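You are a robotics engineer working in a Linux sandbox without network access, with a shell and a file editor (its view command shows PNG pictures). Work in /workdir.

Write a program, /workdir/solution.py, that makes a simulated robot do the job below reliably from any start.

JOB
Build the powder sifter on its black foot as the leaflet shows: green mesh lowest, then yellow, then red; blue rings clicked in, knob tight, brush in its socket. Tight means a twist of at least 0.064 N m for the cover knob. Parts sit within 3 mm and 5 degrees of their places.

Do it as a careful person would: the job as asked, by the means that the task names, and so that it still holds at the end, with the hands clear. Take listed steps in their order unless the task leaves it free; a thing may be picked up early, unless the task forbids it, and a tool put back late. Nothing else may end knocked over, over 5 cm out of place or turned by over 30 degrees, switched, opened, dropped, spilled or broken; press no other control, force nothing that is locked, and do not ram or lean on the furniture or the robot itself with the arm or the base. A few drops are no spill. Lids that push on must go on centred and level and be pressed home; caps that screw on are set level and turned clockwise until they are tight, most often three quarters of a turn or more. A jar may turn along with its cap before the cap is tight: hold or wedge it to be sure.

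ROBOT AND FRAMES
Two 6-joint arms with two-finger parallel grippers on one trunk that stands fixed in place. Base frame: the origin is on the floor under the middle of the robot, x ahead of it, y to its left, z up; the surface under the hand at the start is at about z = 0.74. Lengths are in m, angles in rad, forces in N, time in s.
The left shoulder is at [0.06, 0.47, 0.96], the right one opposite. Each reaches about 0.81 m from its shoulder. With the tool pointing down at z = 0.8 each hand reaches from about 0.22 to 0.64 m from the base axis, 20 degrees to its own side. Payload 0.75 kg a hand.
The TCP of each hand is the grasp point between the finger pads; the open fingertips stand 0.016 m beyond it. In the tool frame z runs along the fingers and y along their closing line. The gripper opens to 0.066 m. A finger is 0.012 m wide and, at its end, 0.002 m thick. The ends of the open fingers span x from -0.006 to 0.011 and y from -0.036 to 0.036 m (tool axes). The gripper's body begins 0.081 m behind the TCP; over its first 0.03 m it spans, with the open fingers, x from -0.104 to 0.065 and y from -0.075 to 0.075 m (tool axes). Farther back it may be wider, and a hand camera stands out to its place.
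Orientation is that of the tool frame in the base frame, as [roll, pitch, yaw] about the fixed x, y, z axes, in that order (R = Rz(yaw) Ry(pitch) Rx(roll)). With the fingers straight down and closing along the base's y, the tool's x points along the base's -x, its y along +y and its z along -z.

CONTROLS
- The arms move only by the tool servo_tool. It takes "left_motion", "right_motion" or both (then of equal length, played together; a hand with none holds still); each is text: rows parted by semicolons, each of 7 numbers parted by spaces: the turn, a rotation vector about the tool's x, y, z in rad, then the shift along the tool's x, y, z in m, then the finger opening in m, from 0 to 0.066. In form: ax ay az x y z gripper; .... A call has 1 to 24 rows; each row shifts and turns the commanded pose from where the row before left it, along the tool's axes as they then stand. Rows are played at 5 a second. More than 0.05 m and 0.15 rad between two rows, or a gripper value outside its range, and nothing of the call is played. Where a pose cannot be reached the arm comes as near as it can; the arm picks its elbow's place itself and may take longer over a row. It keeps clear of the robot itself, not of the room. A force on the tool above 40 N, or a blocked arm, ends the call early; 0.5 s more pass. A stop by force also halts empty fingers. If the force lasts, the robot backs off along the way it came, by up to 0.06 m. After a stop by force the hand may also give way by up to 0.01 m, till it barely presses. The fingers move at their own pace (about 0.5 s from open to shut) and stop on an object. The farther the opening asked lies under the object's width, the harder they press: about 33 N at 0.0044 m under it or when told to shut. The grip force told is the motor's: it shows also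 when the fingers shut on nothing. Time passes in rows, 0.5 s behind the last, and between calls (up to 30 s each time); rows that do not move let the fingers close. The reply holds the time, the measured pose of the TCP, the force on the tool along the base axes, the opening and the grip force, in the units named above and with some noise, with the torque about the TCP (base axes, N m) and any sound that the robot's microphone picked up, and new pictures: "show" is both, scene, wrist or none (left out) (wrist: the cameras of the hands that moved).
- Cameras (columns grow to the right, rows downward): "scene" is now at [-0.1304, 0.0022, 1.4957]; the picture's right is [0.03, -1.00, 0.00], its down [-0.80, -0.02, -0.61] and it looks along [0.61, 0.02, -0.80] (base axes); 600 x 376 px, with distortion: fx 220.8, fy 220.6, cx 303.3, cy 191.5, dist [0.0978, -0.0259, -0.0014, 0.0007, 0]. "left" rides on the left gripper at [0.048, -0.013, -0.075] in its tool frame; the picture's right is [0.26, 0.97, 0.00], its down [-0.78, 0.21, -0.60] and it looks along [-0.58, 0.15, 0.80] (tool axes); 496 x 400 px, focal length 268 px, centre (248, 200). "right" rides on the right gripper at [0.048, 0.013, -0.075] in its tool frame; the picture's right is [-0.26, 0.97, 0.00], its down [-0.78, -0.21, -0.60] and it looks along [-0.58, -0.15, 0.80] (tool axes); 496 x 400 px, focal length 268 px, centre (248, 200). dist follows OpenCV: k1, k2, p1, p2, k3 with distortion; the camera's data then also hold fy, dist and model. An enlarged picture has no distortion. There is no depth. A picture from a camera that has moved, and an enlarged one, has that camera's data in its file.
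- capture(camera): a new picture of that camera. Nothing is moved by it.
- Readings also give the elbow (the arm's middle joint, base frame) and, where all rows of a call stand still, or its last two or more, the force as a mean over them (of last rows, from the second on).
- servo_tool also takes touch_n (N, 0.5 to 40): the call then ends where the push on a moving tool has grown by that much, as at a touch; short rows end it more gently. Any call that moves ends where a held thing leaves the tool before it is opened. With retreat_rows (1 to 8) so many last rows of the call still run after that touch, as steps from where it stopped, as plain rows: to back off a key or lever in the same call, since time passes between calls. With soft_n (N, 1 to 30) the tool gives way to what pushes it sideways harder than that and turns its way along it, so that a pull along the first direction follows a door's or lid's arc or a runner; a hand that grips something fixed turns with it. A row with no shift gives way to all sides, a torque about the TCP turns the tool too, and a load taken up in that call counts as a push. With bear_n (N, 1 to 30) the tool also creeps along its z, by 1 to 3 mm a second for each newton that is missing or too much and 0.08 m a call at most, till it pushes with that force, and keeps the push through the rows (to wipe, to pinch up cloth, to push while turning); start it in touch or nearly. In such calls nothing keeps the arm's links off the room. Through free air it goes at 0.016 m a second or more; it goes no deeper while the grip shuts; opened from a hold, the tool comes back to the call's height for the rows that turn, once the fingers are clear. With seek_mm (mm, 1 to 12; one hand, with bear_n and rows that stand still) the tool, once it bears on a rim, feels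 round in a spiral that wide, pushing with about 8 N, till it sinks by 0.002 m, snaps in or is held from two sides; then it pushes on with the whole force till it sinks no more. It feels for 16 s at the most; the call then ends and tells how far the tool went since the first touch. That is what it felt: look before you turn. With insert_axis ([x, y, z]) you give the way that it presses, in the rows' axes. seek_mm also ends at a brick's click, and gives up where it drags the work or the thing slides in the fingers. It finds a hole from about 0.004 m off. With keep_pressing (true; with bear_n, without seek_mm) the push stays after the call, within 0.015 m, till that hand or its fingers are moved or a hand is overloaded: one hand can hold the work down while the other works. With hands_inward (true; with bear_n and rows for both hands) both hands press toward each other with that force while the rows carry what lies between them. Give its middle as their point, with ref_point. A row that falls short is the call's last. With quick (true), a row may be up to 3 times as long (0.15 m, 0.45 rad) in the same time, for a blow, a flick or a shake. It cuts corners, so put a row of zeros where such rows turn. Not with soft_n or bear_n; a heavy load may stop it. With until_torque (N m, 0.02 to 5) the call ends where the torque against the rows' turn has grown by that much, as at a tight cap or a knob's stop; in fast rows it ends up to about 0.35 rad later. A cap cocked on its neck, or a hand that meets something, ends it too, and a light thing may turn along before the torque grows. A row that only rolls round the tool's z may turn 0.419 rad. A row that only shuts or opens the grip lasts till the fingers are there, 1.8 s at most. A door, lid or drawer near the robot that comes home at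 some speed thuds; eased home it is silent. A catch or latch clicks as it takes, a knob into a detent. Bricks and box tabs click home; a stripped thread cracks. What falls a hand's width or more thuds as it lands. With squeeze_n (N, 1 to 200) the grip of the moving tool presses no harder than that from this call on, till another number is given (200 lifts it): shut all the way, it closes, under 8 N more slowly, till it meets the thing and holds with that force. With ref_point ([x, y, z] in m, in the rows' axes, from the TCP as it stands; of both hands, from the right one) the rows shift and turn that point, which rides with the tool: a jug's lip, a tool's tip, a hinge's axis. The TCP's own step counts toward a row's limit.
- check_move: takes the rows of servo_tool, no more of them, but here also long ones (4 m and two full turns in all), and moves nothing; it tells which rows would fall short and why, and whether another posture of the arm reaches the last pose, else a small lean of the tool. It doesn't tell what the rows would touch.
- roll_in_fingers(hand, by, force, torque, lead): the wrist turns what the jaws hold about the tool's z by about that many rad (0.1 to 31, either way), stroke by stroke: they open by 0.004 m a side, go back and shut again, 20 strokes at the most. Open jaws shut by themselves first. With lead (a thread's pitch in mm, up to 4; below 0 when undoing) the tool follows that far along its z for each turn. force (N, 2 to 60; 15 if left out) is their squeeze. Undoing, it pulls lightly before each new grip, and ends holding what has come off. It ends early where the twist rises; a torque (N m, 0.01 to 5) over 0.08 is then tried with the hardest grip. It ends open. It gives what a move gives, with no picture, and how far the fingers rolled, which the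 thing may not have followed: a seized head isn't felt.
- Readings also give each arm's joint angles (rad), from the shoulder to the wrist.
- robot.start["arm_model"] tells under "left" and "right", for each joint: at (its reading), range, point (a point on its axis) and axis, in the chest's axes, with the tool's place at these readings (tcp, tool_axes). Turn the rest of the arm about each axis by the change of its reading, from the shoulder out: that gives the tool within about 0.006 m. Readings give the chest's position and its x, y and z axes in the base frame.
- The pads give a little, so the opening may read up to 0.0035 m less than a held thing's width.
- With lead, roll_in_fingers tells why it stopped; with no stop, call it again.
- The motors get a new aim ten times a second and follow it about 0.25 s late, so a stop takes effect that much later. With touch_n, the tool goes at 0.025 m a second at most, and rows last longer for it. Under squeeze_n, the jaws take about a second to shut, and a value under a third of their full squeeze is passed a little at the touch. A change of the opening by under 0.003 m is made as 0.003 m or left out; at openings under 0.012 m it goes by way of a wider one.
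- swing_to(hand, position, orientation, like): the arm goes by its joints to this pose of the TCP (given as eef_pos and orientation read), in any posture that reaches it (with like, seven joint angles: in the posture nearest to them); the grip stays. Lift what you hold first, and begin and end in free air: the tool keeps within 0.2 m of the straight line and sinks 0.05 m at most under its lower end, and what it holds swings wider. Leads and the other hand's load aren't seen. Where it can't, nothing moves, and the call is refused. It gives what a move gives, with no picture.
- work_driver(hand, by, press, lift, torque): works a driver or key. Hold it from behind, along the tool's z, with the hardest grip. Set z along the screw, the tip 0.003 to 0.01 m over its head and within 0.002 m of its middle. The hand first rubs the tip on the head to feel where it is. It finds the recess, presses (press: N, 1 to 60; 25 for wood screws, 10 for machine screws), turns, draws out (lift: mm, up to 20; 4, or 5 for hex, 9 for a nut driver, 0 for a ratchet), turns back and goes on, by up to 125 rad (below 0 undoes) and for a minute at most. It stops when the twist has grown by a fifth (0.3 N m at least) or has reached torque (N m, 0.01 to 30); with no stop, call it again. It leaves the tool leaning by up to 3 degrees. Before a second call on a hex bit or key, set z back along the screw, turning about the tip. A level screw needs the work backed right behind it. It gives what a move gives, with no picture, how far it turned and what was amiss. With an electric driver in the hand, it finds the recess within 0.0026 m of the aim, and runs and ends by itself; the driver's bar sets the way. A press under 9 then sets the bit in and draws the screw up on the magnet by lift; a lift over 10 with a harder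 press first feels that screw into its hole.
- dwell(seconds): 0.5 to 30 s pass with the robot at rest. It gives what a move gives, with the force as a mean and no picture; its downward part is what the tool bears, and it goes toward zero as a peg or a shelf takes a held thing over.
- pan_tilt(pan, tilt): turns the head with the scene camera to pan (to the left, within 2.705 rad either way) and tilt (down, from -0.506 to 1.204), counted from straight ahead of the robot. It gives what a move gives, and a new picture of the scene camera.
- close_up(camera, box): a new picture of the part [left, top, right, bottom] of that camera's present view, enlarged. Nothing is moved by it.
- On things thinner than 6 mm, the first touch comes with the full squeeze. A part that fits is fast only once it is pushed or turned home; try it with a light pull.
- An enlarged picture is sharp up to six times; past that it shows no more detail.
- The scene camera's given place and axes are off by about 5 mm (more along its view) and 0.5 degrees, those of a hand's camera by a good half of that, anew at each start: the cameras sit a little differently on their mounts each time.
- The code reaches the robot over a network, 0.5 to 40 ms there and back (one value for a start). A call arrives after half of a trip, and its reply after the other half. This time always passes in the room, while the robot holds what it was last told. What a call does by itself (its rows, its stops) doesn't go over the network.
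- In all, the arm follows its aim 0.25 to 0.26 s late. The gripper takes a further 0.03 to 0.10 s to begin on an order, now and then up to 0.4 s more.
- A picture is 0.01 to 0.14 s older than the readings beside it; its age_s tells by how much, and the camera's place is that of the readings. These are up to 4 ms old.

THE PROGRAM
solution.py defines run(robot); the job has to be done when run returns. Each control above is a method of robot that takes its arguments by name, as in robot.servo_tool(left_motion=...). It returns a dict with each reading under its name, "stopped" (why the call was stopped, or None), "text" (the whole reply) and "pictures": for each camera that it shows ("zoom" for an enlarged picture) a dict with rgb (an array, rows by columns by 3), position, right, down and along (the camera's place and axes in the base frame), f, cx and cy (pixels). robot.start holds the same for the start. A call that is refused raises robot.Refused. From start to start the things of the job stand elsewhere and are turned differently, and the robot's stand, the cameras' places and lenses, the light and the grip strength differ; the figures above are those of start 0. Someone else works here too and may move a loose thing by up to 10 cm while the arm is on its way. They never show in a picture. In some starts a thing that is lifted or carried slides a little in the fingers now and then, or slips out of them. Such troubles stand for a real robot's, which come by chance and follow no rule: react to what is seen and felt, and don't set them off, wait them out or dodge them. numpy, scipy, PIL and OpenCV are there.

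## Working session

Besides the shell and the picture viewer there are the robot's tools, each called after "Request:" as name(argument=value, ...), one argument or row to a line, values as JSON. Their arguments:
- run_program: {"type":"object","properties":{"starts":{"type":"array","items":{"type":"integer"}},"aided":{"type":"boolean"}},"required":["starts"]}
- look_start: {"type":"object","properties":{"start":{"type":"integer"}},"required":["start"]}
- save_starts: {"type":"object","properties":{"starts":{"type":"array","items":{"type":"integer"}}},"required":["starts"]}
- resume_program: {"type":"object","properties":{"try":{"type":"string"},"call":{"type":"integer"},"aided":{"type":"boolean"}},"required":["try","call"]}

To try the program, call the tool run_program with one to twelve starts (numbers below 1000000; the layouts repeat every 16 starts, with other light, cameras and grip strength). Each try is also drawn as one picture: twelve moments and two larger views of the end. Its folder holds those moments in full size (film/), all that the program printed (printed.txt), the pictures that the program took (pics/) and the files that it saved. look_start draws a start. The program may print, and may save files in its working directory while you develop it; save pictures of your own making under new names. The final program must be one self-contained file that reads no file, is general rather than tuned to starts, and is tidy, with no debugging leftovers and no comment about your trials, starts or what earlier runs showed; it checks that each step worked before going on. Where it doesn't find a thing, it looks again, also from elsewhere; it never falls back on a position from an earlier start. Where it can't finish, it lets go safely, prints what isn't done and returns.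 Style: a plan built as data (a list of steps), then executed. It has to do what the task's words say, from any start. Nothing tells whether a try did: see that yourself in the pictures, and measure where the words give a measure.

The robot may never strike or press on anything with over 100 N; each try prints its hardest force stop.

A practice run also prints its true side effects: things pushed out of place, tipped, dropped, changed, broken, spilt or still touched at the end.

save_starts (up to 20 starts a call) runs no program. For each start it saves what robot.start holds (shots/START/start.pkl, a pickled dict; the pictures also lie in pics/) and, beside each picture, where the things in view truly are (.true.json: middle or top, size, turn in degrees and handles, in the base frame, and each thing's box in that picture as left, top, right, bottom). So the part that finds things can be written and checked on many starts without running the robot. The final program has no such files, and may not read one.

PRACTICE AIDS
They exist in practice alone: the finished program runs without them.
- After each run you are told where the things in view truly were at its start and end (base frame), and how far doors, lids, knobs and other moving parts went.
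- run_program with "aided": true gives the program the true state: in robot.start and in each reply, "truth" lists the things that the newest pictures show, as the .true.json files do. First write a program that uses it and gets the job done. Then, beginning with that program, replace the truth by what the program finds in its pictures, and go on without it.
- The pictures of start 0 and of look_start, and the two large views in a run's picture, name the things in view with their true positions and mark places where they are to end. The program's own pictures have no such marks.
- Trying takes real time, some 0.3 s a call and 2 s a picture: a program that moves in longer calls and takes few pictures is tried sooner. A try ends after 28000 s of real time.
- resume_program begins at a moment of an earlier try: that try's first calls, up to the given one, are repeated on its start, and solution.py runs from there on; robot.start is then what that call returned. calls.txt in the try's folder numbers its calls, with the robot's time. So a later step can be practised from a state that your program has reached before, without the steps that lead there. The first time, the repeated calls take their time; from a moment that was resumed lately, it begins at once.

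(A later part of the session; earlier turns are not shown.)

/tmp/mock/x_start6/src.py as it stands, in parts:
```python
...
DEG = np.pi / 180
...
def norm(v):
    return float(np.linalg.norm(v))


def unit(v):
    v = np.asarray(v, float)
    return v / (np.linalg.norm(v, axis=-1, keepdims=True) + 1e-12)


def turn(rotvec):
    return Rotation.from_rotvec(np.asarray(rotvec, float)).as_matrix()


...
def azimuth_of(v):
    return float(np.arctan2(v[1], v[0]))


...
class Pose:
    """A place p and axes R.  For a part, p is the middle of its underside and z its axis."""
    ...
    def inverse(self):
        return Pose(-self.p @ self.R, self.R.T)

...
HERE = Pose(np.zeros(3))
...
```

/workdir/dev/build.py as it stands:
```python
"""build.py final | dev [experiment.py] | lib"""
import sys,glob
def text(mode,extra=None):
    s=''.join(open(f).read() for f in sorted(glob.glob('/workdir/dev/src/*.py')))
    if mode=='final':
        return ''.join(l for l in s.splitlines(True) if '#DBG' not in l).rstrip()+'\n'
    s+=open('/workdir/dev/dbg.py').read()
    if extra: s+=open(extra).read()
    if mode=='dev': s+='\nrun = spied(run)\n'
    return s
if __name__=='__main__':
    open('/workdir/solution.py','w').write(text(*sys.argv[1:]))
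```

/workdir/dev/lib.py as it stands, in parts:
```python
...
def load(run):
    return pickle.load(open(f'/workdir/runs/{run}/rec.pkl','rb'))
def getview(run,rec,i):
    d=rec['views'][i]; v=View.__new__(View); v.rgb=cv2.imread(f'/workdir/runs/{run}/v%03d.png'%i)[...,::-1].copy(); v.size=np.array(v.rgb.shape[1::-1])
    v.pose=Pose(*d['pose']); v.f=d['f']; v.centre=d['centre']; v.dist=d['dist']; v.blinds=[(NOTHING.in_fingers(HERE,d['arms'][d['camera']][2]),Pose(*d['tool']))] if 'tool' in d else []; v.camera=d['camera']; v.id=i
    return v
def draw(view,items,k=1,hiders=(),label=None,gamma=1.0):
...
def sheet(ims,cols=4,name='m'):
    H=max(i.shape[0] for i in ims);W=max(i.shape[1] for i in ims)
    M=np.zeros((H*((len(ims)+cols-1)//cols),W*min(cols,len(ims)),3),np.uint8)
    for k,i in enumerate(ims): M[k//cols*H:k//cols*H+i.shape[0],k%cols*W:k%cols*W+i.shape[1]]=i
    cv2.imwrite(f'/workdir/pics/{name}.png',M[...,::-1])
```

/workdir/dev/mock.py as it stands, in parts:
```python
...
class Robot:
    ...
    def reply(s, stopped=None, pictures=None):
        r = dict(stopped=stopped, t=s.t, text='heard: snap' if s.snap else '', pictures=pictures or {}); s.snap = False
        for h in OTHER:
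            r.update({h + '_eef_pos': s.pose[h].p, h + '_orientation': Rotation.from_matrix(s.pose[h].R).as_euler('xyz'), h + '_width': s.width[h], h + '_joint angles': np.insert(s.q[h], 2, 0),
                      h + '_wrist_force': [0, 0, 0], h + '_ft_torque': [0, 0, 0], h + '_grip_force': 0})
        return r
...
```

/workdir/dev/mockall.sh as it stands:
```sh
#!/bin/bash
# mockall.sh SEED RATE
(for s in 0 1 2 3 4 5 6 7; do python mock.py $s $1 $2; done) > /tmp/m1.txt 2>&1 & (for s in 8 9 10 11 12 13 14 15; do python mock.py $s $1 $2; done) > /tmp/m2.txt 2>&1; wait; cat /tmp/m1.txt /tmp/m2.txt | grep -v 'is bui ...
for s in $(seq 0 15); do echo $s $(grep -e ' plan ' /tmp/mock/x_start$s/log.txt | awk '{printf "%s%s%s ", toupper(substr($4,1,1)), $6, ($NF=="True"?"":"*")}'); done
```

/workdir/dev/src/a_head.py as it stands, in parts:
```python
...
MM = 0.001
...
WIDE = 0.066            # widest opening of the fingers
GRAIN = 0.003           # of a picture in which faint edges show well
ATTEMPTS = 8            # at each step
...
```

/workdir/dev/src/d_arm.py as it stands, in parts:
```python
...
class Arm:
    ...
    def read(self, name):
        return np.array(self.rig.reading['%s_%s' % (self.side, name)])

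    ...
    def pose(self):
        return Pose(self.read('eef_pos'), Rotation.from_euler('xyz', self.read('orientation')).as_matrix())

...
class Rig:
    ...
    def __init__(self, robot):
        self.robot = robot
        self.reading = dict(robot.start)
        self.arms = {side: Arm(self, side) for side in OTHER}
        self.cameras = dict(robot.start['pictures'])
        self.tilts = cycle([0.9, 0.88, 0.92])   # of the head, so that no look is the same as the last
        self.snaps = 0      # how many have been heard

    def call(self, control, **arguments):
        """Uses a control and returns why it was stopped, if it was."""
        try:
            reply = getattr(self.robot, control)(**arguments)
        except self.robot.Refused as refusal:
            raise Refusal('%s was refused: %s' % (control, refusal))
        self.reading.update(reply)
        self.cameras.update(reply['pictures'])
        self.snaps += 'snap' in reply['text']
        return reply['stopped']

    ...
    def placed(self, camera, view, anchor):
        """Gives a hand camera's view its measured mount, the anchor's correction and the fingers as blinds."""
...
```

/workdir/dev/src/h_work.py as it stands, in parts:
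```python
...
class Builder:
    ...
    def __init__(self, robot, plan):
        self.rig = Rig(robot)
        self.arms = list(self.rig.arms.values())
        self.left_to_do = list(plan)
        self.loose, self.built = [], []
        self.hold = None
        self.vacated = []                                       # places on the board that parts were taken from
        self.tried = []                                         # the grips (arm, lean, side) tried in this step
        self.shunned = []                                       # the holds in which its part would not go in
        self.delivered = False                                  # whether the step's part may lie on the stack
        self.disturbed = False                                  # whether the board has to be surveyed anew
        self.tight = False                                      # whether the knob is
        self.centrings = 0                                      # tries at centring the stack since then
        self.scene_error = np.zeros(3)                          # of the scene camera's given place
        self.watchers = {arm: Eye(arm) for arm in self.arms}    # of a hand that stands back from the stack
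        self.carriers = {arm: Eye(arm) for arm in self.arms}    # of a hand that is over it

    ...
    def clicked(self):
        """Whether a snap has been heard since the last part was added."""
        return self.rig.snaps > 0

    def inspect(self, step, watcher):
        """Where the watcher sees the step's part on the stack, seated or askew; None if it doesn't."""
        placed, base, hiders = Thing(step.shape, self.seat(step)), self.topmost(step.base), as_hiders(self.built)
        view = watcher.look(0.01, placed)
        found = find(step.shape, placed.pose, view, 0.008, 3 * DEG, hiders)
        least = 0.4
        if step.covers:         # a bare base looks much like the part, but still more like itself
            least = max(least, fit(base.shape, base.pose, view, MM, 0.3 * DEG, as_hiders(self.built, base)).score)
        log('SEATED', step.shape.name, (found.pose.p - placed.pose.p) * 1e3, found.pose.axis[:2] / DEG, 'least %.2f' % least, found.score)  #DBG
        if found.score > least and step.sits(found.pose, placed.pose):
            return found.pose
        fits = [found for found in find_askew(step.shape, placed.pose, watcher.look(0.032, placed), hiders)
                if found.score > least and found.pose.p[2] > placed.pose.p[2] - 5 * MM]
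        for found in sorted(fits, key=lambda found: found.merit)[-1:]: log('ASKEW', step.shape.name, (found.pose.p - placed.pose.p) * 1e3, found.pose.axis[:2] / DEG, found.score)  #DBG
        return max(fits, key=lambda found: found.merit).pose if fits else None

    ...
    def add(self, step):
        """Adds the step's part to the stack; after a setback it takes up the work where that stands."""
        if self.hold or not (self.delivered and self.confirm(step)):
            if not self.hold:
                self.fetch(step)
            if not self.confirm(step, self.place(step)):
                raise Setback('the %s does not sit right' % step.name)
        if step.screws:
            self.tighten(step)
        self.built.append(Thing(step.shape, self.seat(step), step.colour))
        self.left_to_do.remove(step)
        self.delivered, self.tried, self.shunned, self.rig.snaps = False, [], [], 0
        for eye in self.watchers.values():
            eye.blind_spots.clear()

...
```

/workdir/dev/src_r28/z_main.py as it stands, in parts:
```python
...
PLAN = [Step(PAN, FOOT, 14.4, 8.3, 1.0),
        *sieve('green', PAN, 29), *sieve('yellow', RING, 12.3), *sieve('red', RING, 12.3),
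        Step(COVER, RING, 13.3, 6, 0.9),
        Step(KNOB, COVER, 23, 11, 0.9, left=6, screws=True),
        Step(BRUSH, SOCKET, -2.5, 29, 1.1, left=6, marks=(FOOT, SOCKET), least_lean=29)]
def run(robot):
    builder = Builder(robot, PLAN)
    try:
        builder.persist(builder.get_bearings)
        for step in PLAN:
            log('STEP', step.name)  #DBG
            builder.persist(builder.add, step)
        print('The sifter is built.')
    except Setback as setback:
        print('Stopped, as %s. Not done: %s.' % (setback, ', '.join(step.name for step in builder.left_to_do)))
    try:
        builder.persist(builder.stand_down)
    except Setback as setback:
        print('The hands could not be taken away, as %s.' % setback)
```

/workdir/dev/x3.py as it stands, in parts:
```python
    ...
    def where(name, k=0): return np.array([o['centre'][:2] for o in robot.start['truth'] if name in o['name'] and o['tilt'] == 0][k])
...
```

```bash
cd /workdir/runs; grep SEATED 02[1-9]*/log.txt 03*/log.txt | awk '$NF<0.43 && $NF>0.29' | sed 's/\/log.txt:/ /' | awk '{$NF=sprintf("%.2f",$NF); print}' | cut -c1-130
```

```text
021_start206 [151 166s] SEATED mesh [-0.251 1.3463 -0.1716] [-0.0827 -0.2231] 0.40
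021_start206 [152 166s] SEATED mesh [-0.2291 1.4798 -0.3619] [-0.1665 -0.3483] 0.38
022_start301 [608 708s] SEATED cover [-1.1007 -0.6654 -0.8567] [0.0874 0.0519] 0.43
022_start313 [92 108s] SEATED frame [ 0.1162 0.3598 -0.3081] [ 0.037 -0.0549] 0.40
022_start313 [93 108s] SEATED frame [ 0.1274 0.2244 -0.4101] [ 0.0287 -0.0634] 0.41
022_start313 [127 149s] SEATED mesh [ 0.26 -0.9323 -0.2378] [0.2216 0.3468] 0.38
022_start313 [128 149s] SEATED mesh [ 0.2384 -0.8048 -0.5209] [0.1243 0.6912] 0.41
022_start313 [626 737s] SEATED mesh [ 1.0151 -0.645 -1.2433] [0.0316 0.139 ] 0.42
022_start313 [829 978s] SEATED knob [-0.524 -3.4352 5.0683] [0.0138 0.07 ] 0.37
022_start313 [830 978s] SEATED knob [-0.5977 -3.94 4.6285] [ 0.9476 -0.3393] 0.43
023_start411 [740 880s] SEATED knob [-2.2369 -4.1598 6.4518] [0.0077 0.0846] 0.42
024_start496 [697 844s] SEATED knob [ 0.0754 -2.7201 5.4165] [-0.0501 0.0136] 0.41
024_start511 [122 138s] SEATED mesh [ 0.7068 -1.0844 1.2209] [ 0.0605 -0.1856] 0.40
024_start511 [499 576s] SEATED mesh [-0.1601 -0.0596 -0.7238] [-0.1133 0.1208] 0.42
026_start700 [232 277s] SEATED sweeper [-10.5001 8.4349 -3.0986] [-2.2893 1.3627] 0.29
026_start702 [164 191s] SEATED mesh [-0.6494 1.087 -0.1917] [-0.1607 -0.2118] 0.43
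026_start702 [636 731s] SEATED mesh [ 0.6924 -3.7735 -2.1291] [7.8623 1.6783] 0.34
026_start705 [106 118s] SEATED frame [24.6258 17.9136 -0.1416] [-16.9778 -13.9879] 0.29
026_start706 [469 556s] SEATED mesh [ 6.5421 -4.5113 6.2506] [ 2.2676 -3.5057] 0.34
026_start706 [470 556s] SEATED mesh [ 7.3567 -4.8899 7.4565] [ 8.4877 -2.8376] 0.41
026_start706 [477 562s] SEATED mesh [-5.1678 -4.1635 13.0604] [-0.5261 0.509 ] 0.32
026_start706 [485 570s] SEATED mesh [ 5.1736 -3.9074 8.3377] [ 2.4588 -1.9045] 0.33
026_start706 [486 570s] SEATED mesh [ 3.873 -3.443 11.1062] [11.0808 -5.7219] 0.38
026_start706 [493 576s] SEATED mesh [-3.8867 -2.5879 13.5517] [0.9626 0.399 ] 0.33
026_start707 [725 905s] SEATED cover [-2.2284 3.3897 -1.2714] [ 0.0201 -0.0527] 0.35
026_start707 [726 905s] SEATED cover [ 1.2819 0.5267 -1.8381] [-0.325 0.1374] 0.41
026_start707 [728 905s] SEATED cover [ 0.1206 1.0642 -1.0731] [ 0.1426 -0.1142] 0.37
026_start707 [729 905s] SEATED cover [ 3.7394 -1.7638 -1.6976] [-0.2356 -0.0453] 0.37
029_start813 [106 118s] SEATED frame [ 0.2528 -1.641 -0.0703] [ 0.0743 -0.0144] least 0.40 0.41
029_start813 [144 163s] SEATED mesh [ 0.6562 -1.4997 -0.6347] [ 0.1199 -0.4972] least 0.40 0.37
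029_start813 [150 171s] SEATED mesh [ 0.8531 -0.6394 -0.7901] [ 0.413 -0.2793] least 0.40 0.40
029_start813 [548 652s] SEATED mesh [ 0.4207 -1.2452 -0.9557] [-0.1807 0.0477] least 0.40 0.36
030_start313 [99 101s] SEATED frame [-0.4293 -0.2026 -0.071 ] [0.1217 0.0157] least 0.40 0.42
030_start813 [178 147s] SEATED mesh [ 0.0901 -0.8979 -0.3126] [-0.0747 0.0879] least 0.40 0.39
030_start813 [668 541s] SEATED mesh [ 0.1641 -1.1745 -0.6269] [-0.2057 0.0195] least 0.40 0.40
030_start813 [894 716s] SEATED knob [0.0153 0.0951 6.3394] [-0.1035 -0.4586] least 0.40 0.39
```

```bash
cd /workdir/dev; grep -e heard -e ' plan ' -e STEP ../runs/030_start498/log.txt | sed -n '25,60p' | cut -c1-140; cat > t53.py <<'E'
from lib import *
run='030_start498'; rec=load(run)
for a in rec['arm']:
    if 529<=a['call']<=548 and a['side']=='left':
        p=Pose(*a['pose']); aim=Pose(*a['aim'])
        print(a['call'],a['kind'],p.p,'lean %.0f az %.0f'%(np.arccos(-p.R[2,2])/DEG,azimuth_of(p.R[:,2])/DEG),'q',a['q'],'qa',a['qa'],'F',a['force'],'w %.1f'%(a['width']*1e3))
n,k,r=rec['calls'][539]
print(n,k['left_motion'][:900]); print({a:b for a,b in r.items() if a.startswith('left')})
ims=[draw(getview(run,rec,i),[],label=str(i)) for i in (205,206,209,210,211,213,214,223)]
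sheet(ims,4)
E
python t53.py; grep -n -A24 'def come_down_to' src/d_arm.py; grep -n -A14 'def line(' src/d_arm.py;  grep -n -A16 'def follow(' src/d_arm.py; grep -n -A8 'def glide(' src/d_arm.py
```

```text
[458 528s] STEP ring
[458 528s] plan right lean 36 [ 0.6015 -0.1503  0.7502] True
[496 575s]    TEXT servo_tool ['heard: snap']
[504 586s] STEP sweeper
[515 591s] plan left lean 41 [0.6697 0.4354 0.7528] True
[518 596s] plan left lean 46 [0.6674 0.4384 0.7426] True
[540 622s]    TEXT servo_tool ['heard: pop', 'stopped in row 7 (left hand): the force on the tool passed its limit at 40 N (the readings are
[569 645s] STEP cover
[569 645s] plan left lean 46 [0.4959 0.2654 0.7523] True
[603 685s] STEP knob
[603 685s] plan right lean 41 [ 0.4718 -0.3789  0.7525] True
[907 1080s]    TEXT servo_tool ['heard: snap']
[954 1143s] STEP brush
[954 1143s] plan left lean 36 [0.5989 0.3756 0.7546] True
529 servo [0.67   0.4391 0.7651] lean 34 az -45 q [-0.089  0.944  1.176  0.684  0.744 -0.834] qa [-0.0883  0.9384  1.1703  0.6855  0.7446 -0.8277] F [4.8 1.  2.4] w 20.0
530 servo [0.6634 0.44   0.7865] lean 33 az -47 q [-0.093  0.892  1.194  0.644  0.792 -0.778] qa [-0.0883  0.8543  1.1879  0.6403  0.7993 -0.7684] F [13.6  1.4 -6.5] w 20.0
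531 swing [0.4457 0.0766 0.9836] lean 45 az -45 q [ 0.798  0.246  1.71  -0.014  0.393  0.021] qa [ 0.7962  0.2151  1.7108 -0.0125  0.3839  0.0161] F [ 8.2 -7.5 -0.4] w 19.7
536 swing [0.4456 0.0771 0.9839] lean 45 az -45 q [ 0.798  0.243  1.714 -0.016  0.391  0.021] qa [ 0.7962  0.2151  1.7108 -0.0125  0.3839  0.0161] F [ 6.1 -6.1 -1.5] w 19.7
537 swing [ 0.5272 -0.0062  0.9838] lean 46 az -45 q [ 0.796  0.635  1.084 -0.01   0.614  0.016] qa [ 0.7947  0.6292  1.07   -0.0063  0.6071  0.0087] F [-9.3  9.6 -1.3] w 19.7
540 servo [ 0.5353 -0.0121  0.9249] lean 43 az -45 q [ 0.794  0.749  1.054 -0.012  0.583  0.007] qa [ 0.8038  0.9197  0.4953 -0.053   1.1762  0.0171] F [  9.3 -10.    3. ] w 19.7
541 servo [ 0.5351 -0.0119  0.9722] lean 44 az -45 q [ 0.794  0.709  0.969 -0.012  0.702  0.005] qa [ 0.7946  0.6984  0.9433 -0.0091  0.7059  0.0024] F [ 1.5 -1.2 -5.5] w 19.7
542 swing [0.4481 0.0749 0.9829] lean 45 az -45 q [ 0.794  0.255  1.698 -0.003  0.396  0.003] qa [ 0.7945  0.2234  1.6996 -0.008   0.3868  0.0104] F [ 6.6 -8.5  0.2] w 19.7
546 swing [0.4477 0.0752 0.9827] lean 45 az -45 q [ 0.794  0.253  1.702 -0.002  0.394  0.003] qa [ 0.7945  0.2234  1.6996 -0.008   0.3868  0.0104] F [ 7.7 -9.  -0.3] w 19.7
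547 swing [ 0.5292 -0.0081  0.9825] lean 46 az -46 q [0.794 0.648 1.065 0.    0.621 0.   ] qa [ 0.7936  0.6404  1.0509 -0.0041  0.6149  0.0056] F [-9.4 10.2 -1.6] w 19.7
servo_tool -0.000145 0.041357 0.000150 0.021812 0.000015 0.017057 0.000000; -0.000145 0.041357 0.000150 0.021088 0.000009 0.017944 0.000000; -0.000145 0.041357 0.000150 0.020328 0.000003 0.018801 0.000000; -0.000145 0.041357 0.000150 0.019533 -0.000003 0.019625 0.000000; -0.000145 0.041357 0.000150 0.018705 -0.000008 0.020416 0.000000; -0.000145 0.041357 0.000150 0.017845 -0.000014 0.021172 0.000000; -0.002428 -0.000609 0.002235 -0.012299 0.000748 -0.015614 0.000000; -0.002428 -0.000609 0.002235 -0.012306 0.000814 -0.015605 0.000000; -0.002428 -0.000609 0.002235 -0.012314 0.000879 -0.015595 0.000000; -0.002428 -0.000609 0.002235 -0.012321 0.000944 -0.015585 0.000000; -0.002428 -0.000609 0.002235 -0.012329 0.001010 -0.015576 0.000000; -0.002428 -0.000609 0.002235 -0.012336 0.001075 -0.015566 0.000000; -0.002428 -0.000609 0.002235 -0.012343 0.001140 -0.015555 0.000000; -0.002428 -0.000609 0.002235 -0
{'left_eef_pos': [0.5353, -0.0121, 0.9249], 'left_orientation': [3.131, 0.758, 2.342], 'left_wrist_force': [9.3, -10.0, 3.0], 'left_ft_torque': [0.06, 0.12, -0.01], 'left_width': 0.0197, 'left_grip_force': 33.1, 'left_joint angles': [0.794, 0.749, 0.0, 1.054, -0.012, 0.583, 0.007], 'left_elbow': [0.2339, 0.2931, 1.1389], "left joints allow a turn about the tool's z of": [2.967, -2.967]}
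149:    def come_down_to(self, aim, up=UP, opening=None):
150-        """Ends at the aim with every joint having last turned as it does in a descent.
151-
152-        Friction and play then always lie on the same side, so that small changes of the aim
153-        are followed exactly, and so is a further descent.
154-        """
155-        now, q = self.solve(self.aim), self.solve(aim)
156-        rise = self.solve(aim.shifted(0.01 * up)) - q
157-        self.backwards = np.where(abs(rise) > 0.001, np.sign(rise), self.backwards)
158-        back = q + self.backwards * self.SLACK
159-        back[1] = q[1] - self.SLACK[1]
160-        while (self.model.forward(back).p - aim.p) @ up < 0.02 and back[1] > q[1] - 0.12:
161-            back[1] -= 0.005
162-        lifted = self.model.forward(np.where(np.arange(6) == 1, max(back[1], now[1] - 0.03), now))
163-        high = self.model.forward(back)
164-        path = self.line(self.aim, lifted, 0.03) + self.line(lifted, high, 0.02) + [high]
165-        path += [self.model.forward(back + share * (q - back)) for share in self.EASING]
166-        if self.follow(path, opening):
167-            raise Setback('the %s arm was stopped on its way' % self.side)
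168-
169-    def rise(self, by):
170-        """Goes straight up after a descent: the aim first takes up the friction of each joint."""
171-        q = self.solve(self.aim)
172-        senses = np.clip((self.solve(self.aim.shifted(0.01 * unit(by))) - q) / 0.002, -1, 1)
173-        taut = self.model.forward(q + senses * self.FRICTION)
137:    def line(self, start, end, step=0.04, angle=0.13):
138-        count = max(norm(end.p - start.p) / step, norm(rotvec(start.R.T @ end.R)) / angle, 1)
139-        return [start.towards(end, share) for share in np.linspace(0, 1, int(np.ceil(count - 1e-6)) + 1)[1:]]
140-
141-    def glide(self, *aims, step=0.04, opening=None, **options):
142-        """Goes in straight lines through the aims."""
143-        path = []
144-        for start, end in zip((self.aim,) + aims, aims):
145-            path += self.line(start, end, step)
146-        if self.follow(path, opening, **options):
147-            raise Setback('the %s arm was stopped on its way' % self.side)
148-
149-    def come_down_to(self, aim, up=UP, opening=None):
150-        """Ends at the aim with every joint having last turned as it does in a descent.
151-
126:    def follow(self, aims, opening=None, **options):
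127-        """Plays one row for each aim, or more where that would be too long; tells whether it ended early."""
128-        aims = [aim for start, end in zip([self.aim] + aims, aims) for aim in self.line(start, end, 0.048, 0.146)]
129-        return any(self.rig.move({self: aims[at:at + 24]}, opening, **options) for at in range(0, len(aims), 24))
130-
131-    def pressing(self, aim, force):
132-        """The aim at which fingertips that just touch at the given one press straight down with the force."""
133-        q = self.solve(aim)
134-        levers = np.array([self.model.forward(q + 1e-4 * e).out(TIP)[2] - aim.out(TIP)[2] for e in np.eye(6)]) / 1e-4
135-        return self.model.forward(q - force * levers / self.STIFFNESS)
136-
137-    def line(self, start, end, step=0.04, angle=0.13):
138-        count = max(norm(end.p - start.p) / step, norm(rotvec(start.R.T @ end.R)) / angle, 1)
139-        return [start.towards(end, share) for share in np.linspace(0, 1, int(np.ceil(count - 1e-6)) + 1)[1:]]
140-
141-    def glide(self, *aims, step=0.04, opening=None, **options):
142-        """Goes in straight lines through the aims."""
141:    def glide(self, *aims, step=0.04, opening=None, **options):
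142-        """Goes in straight lines through the aims."""
143-        path = []
144-        for start, end in zip((self.aim,) + aims, aims):
145-            path += self.line(start, end, step)
146-        if self.follow(path, opening, **options):
147-            raise Setback('the %s arm was stopped on its way' % self.side)
148-
149-    def come_down_to(self, aim, up=UP, opening=None):
```

View /workdir/pics/m.png

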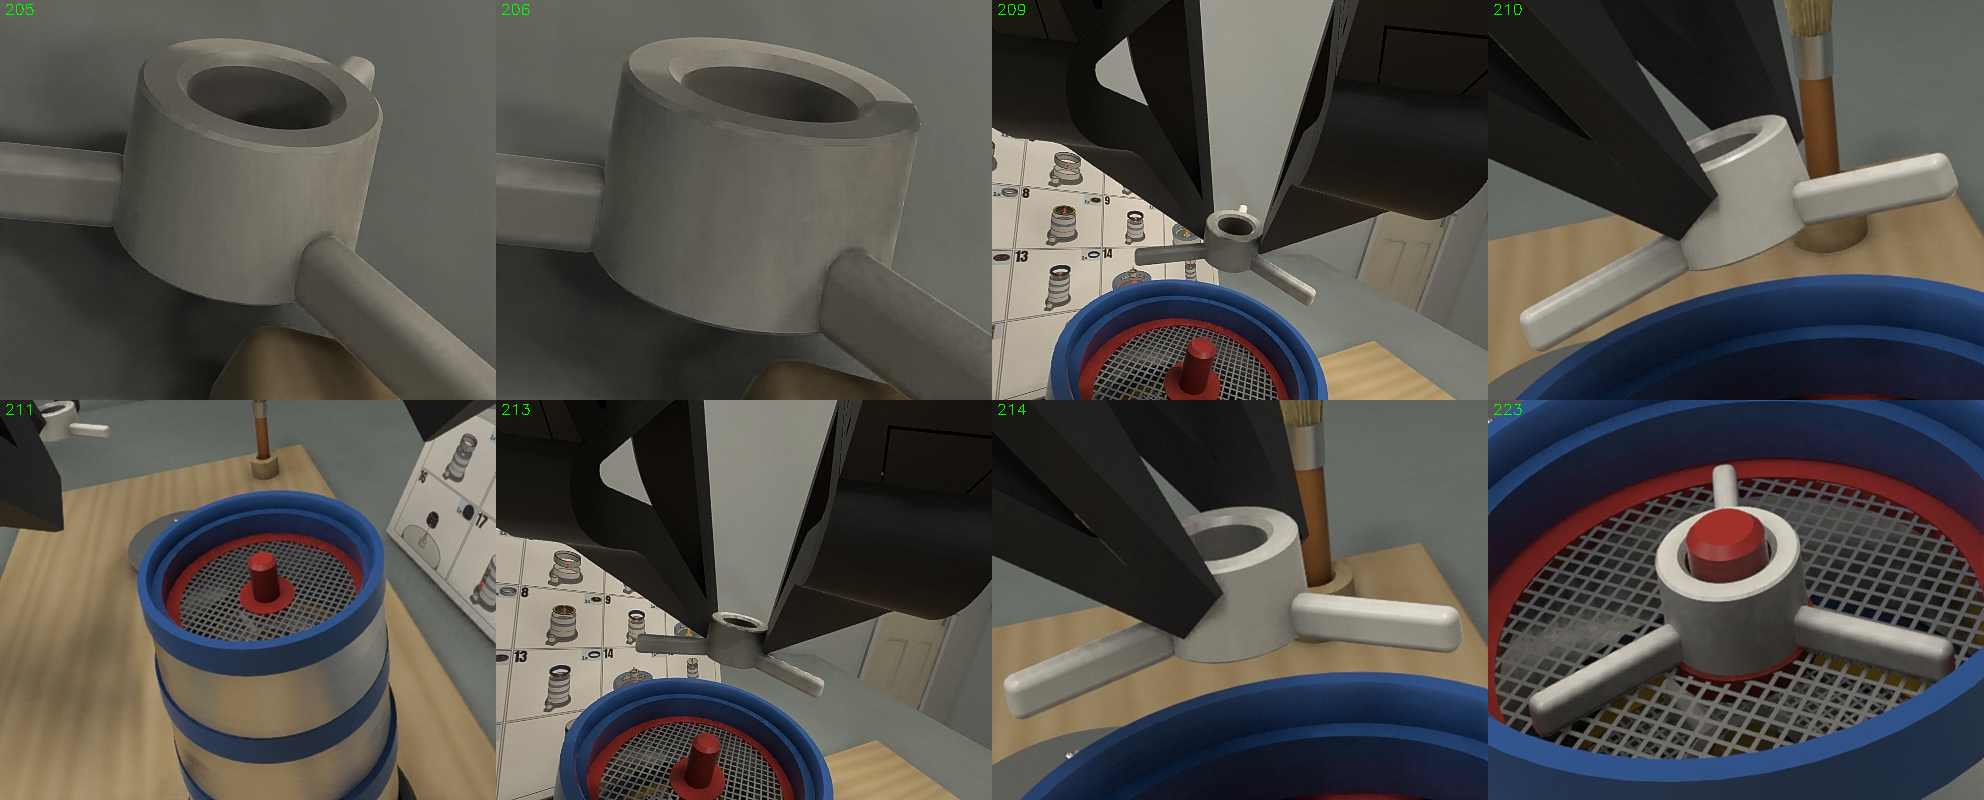

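```bash
cd /workdir/dev; grep -h -o 'heard: [a-z, ]*' ../runs/0[12]*/log.txt ../runs/03*/log.txt | sort | uniq -c; grep -l 'heard: .*pop' ../runs/*/log.txt; cat > t54.py <<'E'
from lib import *
import glob
out=[]
for f in sorted(glob.glob('/workdir/runs/*/rec.pkl')):
    run=f.split('/')[-2]
    if int(run[:3])<int(sys.argv[1]): continue
    rec=load(run); last={}
    arms={}
    for a in rec['arm']: arms.setdefault(a['call'],[]).append(a)
    for c,(n,k,r) in enumerate(rec['calls']):
        if n!='servo_tool': continue
        for side in ('left','right'):
            m=k.get(side+'_motion')
            if not m: continue
            rows=np.array([x.split() for x in m.split(';')],float)
            R=Rotation.from_euler('xyz',r[side+'_orientation']).as_matrix()
            P=[HERE]
            for x in rows: P.append(P[-1]*Pose(x[3:6],turn(x[:3])))
            E=Pose(np.zeros(3),R)*P[-1].inverse()
            pts=np.array([(E*p).p for p in P])
            dip=min(pts[0,2],pts[-1,2])-pts[:,2].min()
            d=pts-pts[0]; u=unit(pts[-1]-pts[0]); L=norm(pts[-1]-pts[0])
            side_ex=np.linalg.norm((d-np.clip(d@u,0,L)[:,None]*u)[:,:2],axis=1).max()
            out.append((dip,side_ex,run,c,side,len(rows),pts[-1]-pts[0],r[side+'_width'],r['stopped']))
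print(len(out),np.round(np.percentile([o[0] for o in out],[50,90,99,99.9])*1e3,1),np.round(np.percentile([o[1] for o in out],[50,90,99,99.9])*1e3,1))
for key in (0,1):
  for o in sorted(out,key=lambda o:-o[key])[:16]: print('dip %.0f side %.0f'%(o[0]*1e3,o[1]*1e3),*o[2:6],np.round(o[6]*1e3),o[7],o[8] and 'STOP')
  print()
E
python t54.py 21; sed -n 60,125p src/d_arm.py; sed -n 169,192p src/d_arm.py
```

```text
      1 heard: pop
    208 heard: snap
      1 heard: thud
../runs/030_start498/log.txt
32635 [ 0.   0.   2.3 11.9] [ 0.  11.  16.  21.5]
dip 142 side 14 030_start498 539 left 24 [  8.  -6. -23.] 0.0197 STOP
dip 89 side 13 022_start306 522 left 22 [  7.   1. -29.] 0.0198 None
dip 74 side 38 030_start313 1176 left 21 [  8. -16. -25.] 0.0126 None
dip 69 side 44 026_start705 201 left 20 [  2. -32. -19.] 0.0057 None
dip 41 side 17 022_start299 556 right 18 [ -3.   0. -24.] 0.0105 None
dip 39 side 20 030_start313 47 left 19 [  5.  -1. -34.] 0.0021 None
dip 30 side 18 022_start313 47 left 18 [  6.  -2. -32.] 0.0021 None
dip 24 side 15 021_start201 45 left 17 [  5.  -0. -32.] 0.002 None
dip 23 side 23 021_start201 982 left 17 [  5. -13. -24.] 0.0125 None
dip 22 side 4 027_start710 583 right 16 [-1. -2.  5.] 0.0103 None
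dip 17 side 12 022_start306 212 right 16 [  6.   3. -29.] 0.0208 None
dip 16 side 4 026_start705 142 left 16 [ -5.  -0. -14.] 0.0073 None
dip 15 side 14 021_start203 279 right 15 [1. 2. 5.] 0.0106 None
dip 13 side 1 024_start503 985 right 6 [ 0.  2. 27.] 0.0559 None
dip 13 side 1 024_start503 1089 right 6 [-0.  2. 27.] 0.0556 None
dip 13 side 14 021_start201 92 right 15 [2. 2. 6.] 0.0051 None

dip 69 side 44 026_start705 201 left 20 [  2. -32. -19.] 0.0057 None
dip 74 side 38 030_start313 1176 left 21 [  8. -16. -25.] 0.0126 None
dip 0 side 27 030_start813 227 left 15 [ 14.  12. -19.] 0.0 None
dip 0 side 26 022_start301 183 left 15 [ 16.  10. -17.] 0.0 None
dip 0 side 26 027_start710 214 left 14 [  7.   7. -19.] 0.0 None
dip 0 side 25 024_start507 270 right 14 [  5.  15. -27.] 0.0105 None
dip 0 side 25 023_start411 260 right 14 [  3.  15. -30.] 0.0103 None
dip 0 side 24 022_start299 300 right 14 [  4.  12. -27.] 0.0105 None
dip 0 side 24 021_start203 269 right 14 [  4.  12. -26.] 0.0102 None
dip 0 side 24 030_start511 670 left 14 [-12. -10. -16.] 0.0 None
dip 0 side 24 022_start303 168 left 14 [ -8. -11. -14.] 0.0 None
dip 0 side 24 021_start202 195 left 14 [ -0. -10. -13.] 0.0203 None
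dip 0 side 23 022_start303 973 left 14 [ -1. -13. -19.] 0.0125 None
dip 9 side 23 023_start415 1018 left 15 [ -0. -12. -20.] 0.0126 None
dip 0 side 23 023_start415 513 left 14 [-13. -10. -15.] 0.0 None
dip 0 side 23 023_start415 335 left 14 [-11.  -7. -19.] 0.0 None

        self.backwards = np.array([1, -1, -1, 1, 1, 1])     # how the joints turn against a descent
        self.mount = self.pose.inverse() * View(rig.reading['pictures'][side]).pose     # of its camera

    def read(self, name):
        return np.array(self.rig.reading['%s_%s' % (self.side, name)])

    @property
    def pose(self):
        return Pose(self.read('eef_pos'), Rotation.from_euler('xyz', self.read('orientation')).as_matrix())

    @property
    def joints(self):
        return np.delete(self.read('joint angles'), 2)

    @property
    def width(self):
        return float(self.read('width'))

    def solve(self, pose):
        """Joint angles for the pose in the arm's present posture."""
        q = self.model.joints(pose, self.joints)
        if q is None:
            raise Setback('the %s arm does not reach' % self.side)
        return q

    def against_sag(self, pose):
        """The aim at which the arm comes to rest at about this pose."""
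        q = self.model.joints(pose)
        if q is None:
            raise Setback('out of reach')
        return self.model.forward(q - self.sag(q))

    def sag(self, q):
        """How far each joint gives under the weight of the links, by how level these lie."""
        upper, fore = np.sin(q[1] + self.model.crank), np.sin(q[1] + q[2])
        tool = self.model.forward(q).axis @ heading(self.model.sense * q[0])
        shoulder, elbow = 0.0075 * upper + 0.005 * fore + 0.002 * tool, 0.012 * fore + 0.004 * tool
        return np.array([0, shoulder, elbow, 0, 0.008 * tool, 0])

    def swing(self, aim, near=None, halvings=2):
        """Goes by the joints to the aim, through free air; by halves if the whole way is refused."""
        q = self.model.joints(aim, near)
        if q is None:
            raise Setback('out of reach')
        try:
            stopped = self.rig.call('swing_to', hand=self.side, position=aim.p.tolist(),
                                    orientation=Rotation.from_matrix(aim.R).as_euler('xyz').tolist(),
                                    like=np.insert(q, 2, 0).tolist())
        except Refusal:
            if not halvings:
                raise
            for stop in ((self.joints + q) / 2, q):
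                self.swing(self.model.forward(stop), stop, halvings - 1)
            return
        self.aim = self.pose if stopped else aim
        record_arm(self, 'swing')  #DBG
        if stopped:
            raise Setback('the %s arm was stopped on its way' % self.side)

    def rows(self, aims, opening=None):
        """The rows that take the aim through these aims."""
        self.opening = self.opening if opening is None else opening
        steps = [start.inverse() * end for start, end in zip([self.aim] + aims, aims)]
        self.aim = aims[-1]
        return '; '.join(' '.join('%.6f' % v for v in (*rotvec(step.R), *step.p, self.opening)) for step in steps)

    def rise(self, by):
        """Goes straight up after a descent: the aim first takes up the friction of each joint."""
        q = self.solve(self.aim)
        senses = np.clip((self.solve(self.aim.shifted(0.01 * unit(by))) - q) / 0.002, -1, 1)
        taut = self.model.forward(q + senses * self.FRICTION)
        self.glide(taut, taut.shifted(by), step=0.012)

    def back_off(self):
        """Lifts the hand straight up or, where that fails, by the shoulder alone."""
        try:
            self.solve(self.aim.shifted(0.05 * UP))
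            self.rise(0.04 * UP)
        except Setback:
            q = self.joints - self.sag(self.joints) + [0, -0.1, 0.02, 0, 0, 0]
            self.swing(self.model.forward(q), q)

    def grip(self, opening, rows=3, **options):
        return self.follow([self.aim] * rows, opening, **options)


class Rig:
    """The robot: its newest readings, its arms and its cameras."""

    def __init__(self, robot):
```

```bash
cd /workdir/dev; grep -n 'snaps' src/*.py mock.py; python - <<'E'
def sub(f,a,b):
    s=open('src/'+f).read(); assert s.count(a)==1,(f,a,s.count(a)); open('src/'+f,'w').write(s.replace(a,b))
sub('d_arm.py',"np.where(np.arange(6) == 1, max(back[1], now[1] - 0.03), now))","now - (np.arange(6) == 1) * np.clip(now[1] - back[1], 0, 0.03))")
sub('d_arm.py',"self.snaps = 0      # how many have been heard","self.clicks = 0                         # rings heard to snap in, less those heard to pop out")
sub('d_arm.py',"self.snaps += 'snap' in reply['text']","self.clicks += ('snap' in reply['text']) - ('pop' in reply['text'])")
sub('h_work.py','''        """Whether a snap has been heard since the last part was added."""
        return self.rig.snaps > 0''','''        """Whether a ring has snapped in since the last part was added."""
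        return self.rig.clicks > self.clicks''')
sub('h_work.py',"self.delivered, self.tried, self.shunned, self.rig.snaps = False, [], [], 0","self.delivered, self.tried, self.shunned, self.clicks = False, [], [], self.rig.clicks")
sub('h_work.py','''        self.tight = False   ''','''        self.clicks = 0                                         # those heard before this step
        self.tight = False   ''')
sub('h_work.py',"        least = 0.4\n","        least = 0.35\n")
sub('h_work.py',"if found.score > least and found.pose.p[2] > placed.pose.p[2] - 5 * MM]","if found.score > max(least, 0.4) and found.pose.p[2] > placed.pose.p[2] - 5 * MM]")
sub('a_head.py',"GRAIN = 0.003           #","GRAIN = 0.0027          #")
sub('z_main.py',"        print('The sifter is built.')\n","""        all_in = builder.clicks >= sum(step.clicks for step in PLAN)
        print('The sifter is built.' if all_in else 'Not done: a ring was heard to pop out again.')
""")
E
grep -n -B3 -A3 'lifted = ' src/d_arm.py; python - <<'E'
import pickle
rec=pickle.load(open('/workdir/runs/030_start498/rec.pkl','rb'))
print(rec['calls'][539][2].keys())
E
grep -h TEXT ../runs/0[123]*/log.txt | sed 's/.*TEXT//; s/[0-9.]\+/N/g' | sort | uniq -c | sort -rn | cut -c1-200 | head -20
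```

```text
src/d_arm.py:198:        self.snaps = 0      # how many have been heard
src/d_arm.py:208:        self.snaps += 'snap' in reply['text']
src/h_work.py:374:        return self.rig.snaps > 0
src/h_work.py:482:        self.delivered, self.tried, self.shunned, self.rig.snaps = False, [], [], 0
159-        back[1] = q[1] - self.SLACK[1]
160-        while (self.model.forward(back).p - aim.p) @ up < 0.02 and back[1] > q[1] - 0.12:
161-            back[1] -= 0.005
162:        lifted = self.model.forward(now - (np.arange(6) == 1) * np.clip(now[1] - back[1], 0, 0.03))
163-        high = self.model.forward(back)
164-        path = self.line(self.aim, lifted, 0.03) + self.line(lifted, high, 0.02) + [high]
165-        path += [self.model.forward(back + share * (q - back)) for share in self.EASING]
dict_keys(['stopped', 't', 'left_eef_pos', 'left_orientation', 'left_wrist_force', 'left_ft_torque', 'left_width', 'left_grip_force', 'left_joint angles', 'left_elbow', 'right_eef_pos', 'right_orientation', 'right_wrist_force', 'right_ft_torque', 'right_width', 'right_grip_force', 'right_joint angles', 'right_elbow', "left joints allow a turn about the tool's z of", 'chest position', 'chest axes', 'head pan, tilt', 'heard', 'stops so far', 'stopped in row 7 (left hand)'])
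    208  servo_tool ['heard: snap']
     57  servo_tool ["stopped in row N (left hand): the force on the tool changed by as much as was asked; the commanded pose now lies on the row's line, as far along as the tool got"]
     30  servo_tool ["stopped in row N (right hand): the force on the tool changed by as much as was asked; the commanded pose now lies on the row's line, as far along as the tool got"]
      5  swing_to ['stopped (right hand): the held thing left the tool; the commanded pose is now the measured one']
      4  servo_tool ["left hand out of reach, approached as far as the arm can: row N (row N: the arm can't take that pose from this posture; short by N m and N rad)"]
      2  swing_to ['stopped (left hand): the held thing left the tool; the commanded pose is now the measured one']
      1  servo_tool ['stopped in row N (right hand): the held thing left the tool; the commanded pose is now the measured one']
      1  servo_tool ['heard: thud']
      1  servo_tool ['heard: pop', 'stopped in row N (left hand): the force on the tool passed its limit at N N (the readings are from after the stop); the commanded pose is now the measured one']
      1  servo_tool ["left hand out of reach, approached as far as the arm can: row N (row N: the arm can't take that pose from this posture; short by N m and N rad)", 'stopped in row N (left hand): t
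```

```bash
cd /workdir/dev; timeout 560 ./mockall.sh 3 0.03 2>&1 | head -18; python build.py dev
```

```text
start 0 seed 3 sim 1303 s real 15 s stack 16 setbacks 5 bad rows 0
start 1 seed 3 sim 1045 s real 9 s stack 16 setbacks 0 bad rows 0
start 2 seed 3 sim 1201 s real 11 s stack 16 setbacks 4 bad rows 0
start 3 seed 3 sim 1268 s real 12 s stack 16 setbacks 6 bad rows 0
start 4 seed 3 sim 1131 s real 10 s stack 16 setbacks 2 bad rows 0
start 5 seed 3 sim 1350 s real 15 s stack 16 setbacks 3 bad rows 0
start 6 seed 3 sim 1152 s real 13 s stack 16 setbacks 4 bad rows 0
start 7 seed 3 sim 1202 s real 12 s stack 16 setbacks 4 bad rows 0
start 8 seed 3 sim 1254 s real 11 s stack 16 setbacks 6 bad rows 0
start 9 seed 3 sim 1185 s real 12 s stack 16 setbacks 4 bad rows 0
start 10 seed 3 sim 1206 s real 13 s stack 16 setbacks 5 bad rows 0
start 11 seed 3 sim 1279 s real 15 s stack 16 setbacks 7 bad rows 0
start 12 seed 3 sim 1141 s real 11 s stack 16 setbacks 4 bad rows 0
start 13 seed 3 sim 1162 s real 11 s stack 16 setbacks 2 bad rows 0
start 14 seed 3 sim 1208 s real 12 s stack 16 setbacks 4 bad rows 0
start 15 seed 3 sim 1164 s real 13 s stack 16 setbacks 2 bad rows 0
0 R36 R0 R0 R12 R0 R12 R36 R12 R0 R12 L46 R12 R12 L22* R12 L22* R12 R22 L41
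1 L36 L36 R36 R30 L36 L36 R36 R36 L36 L41 R36 R36 R36 L41 R41 L36
```

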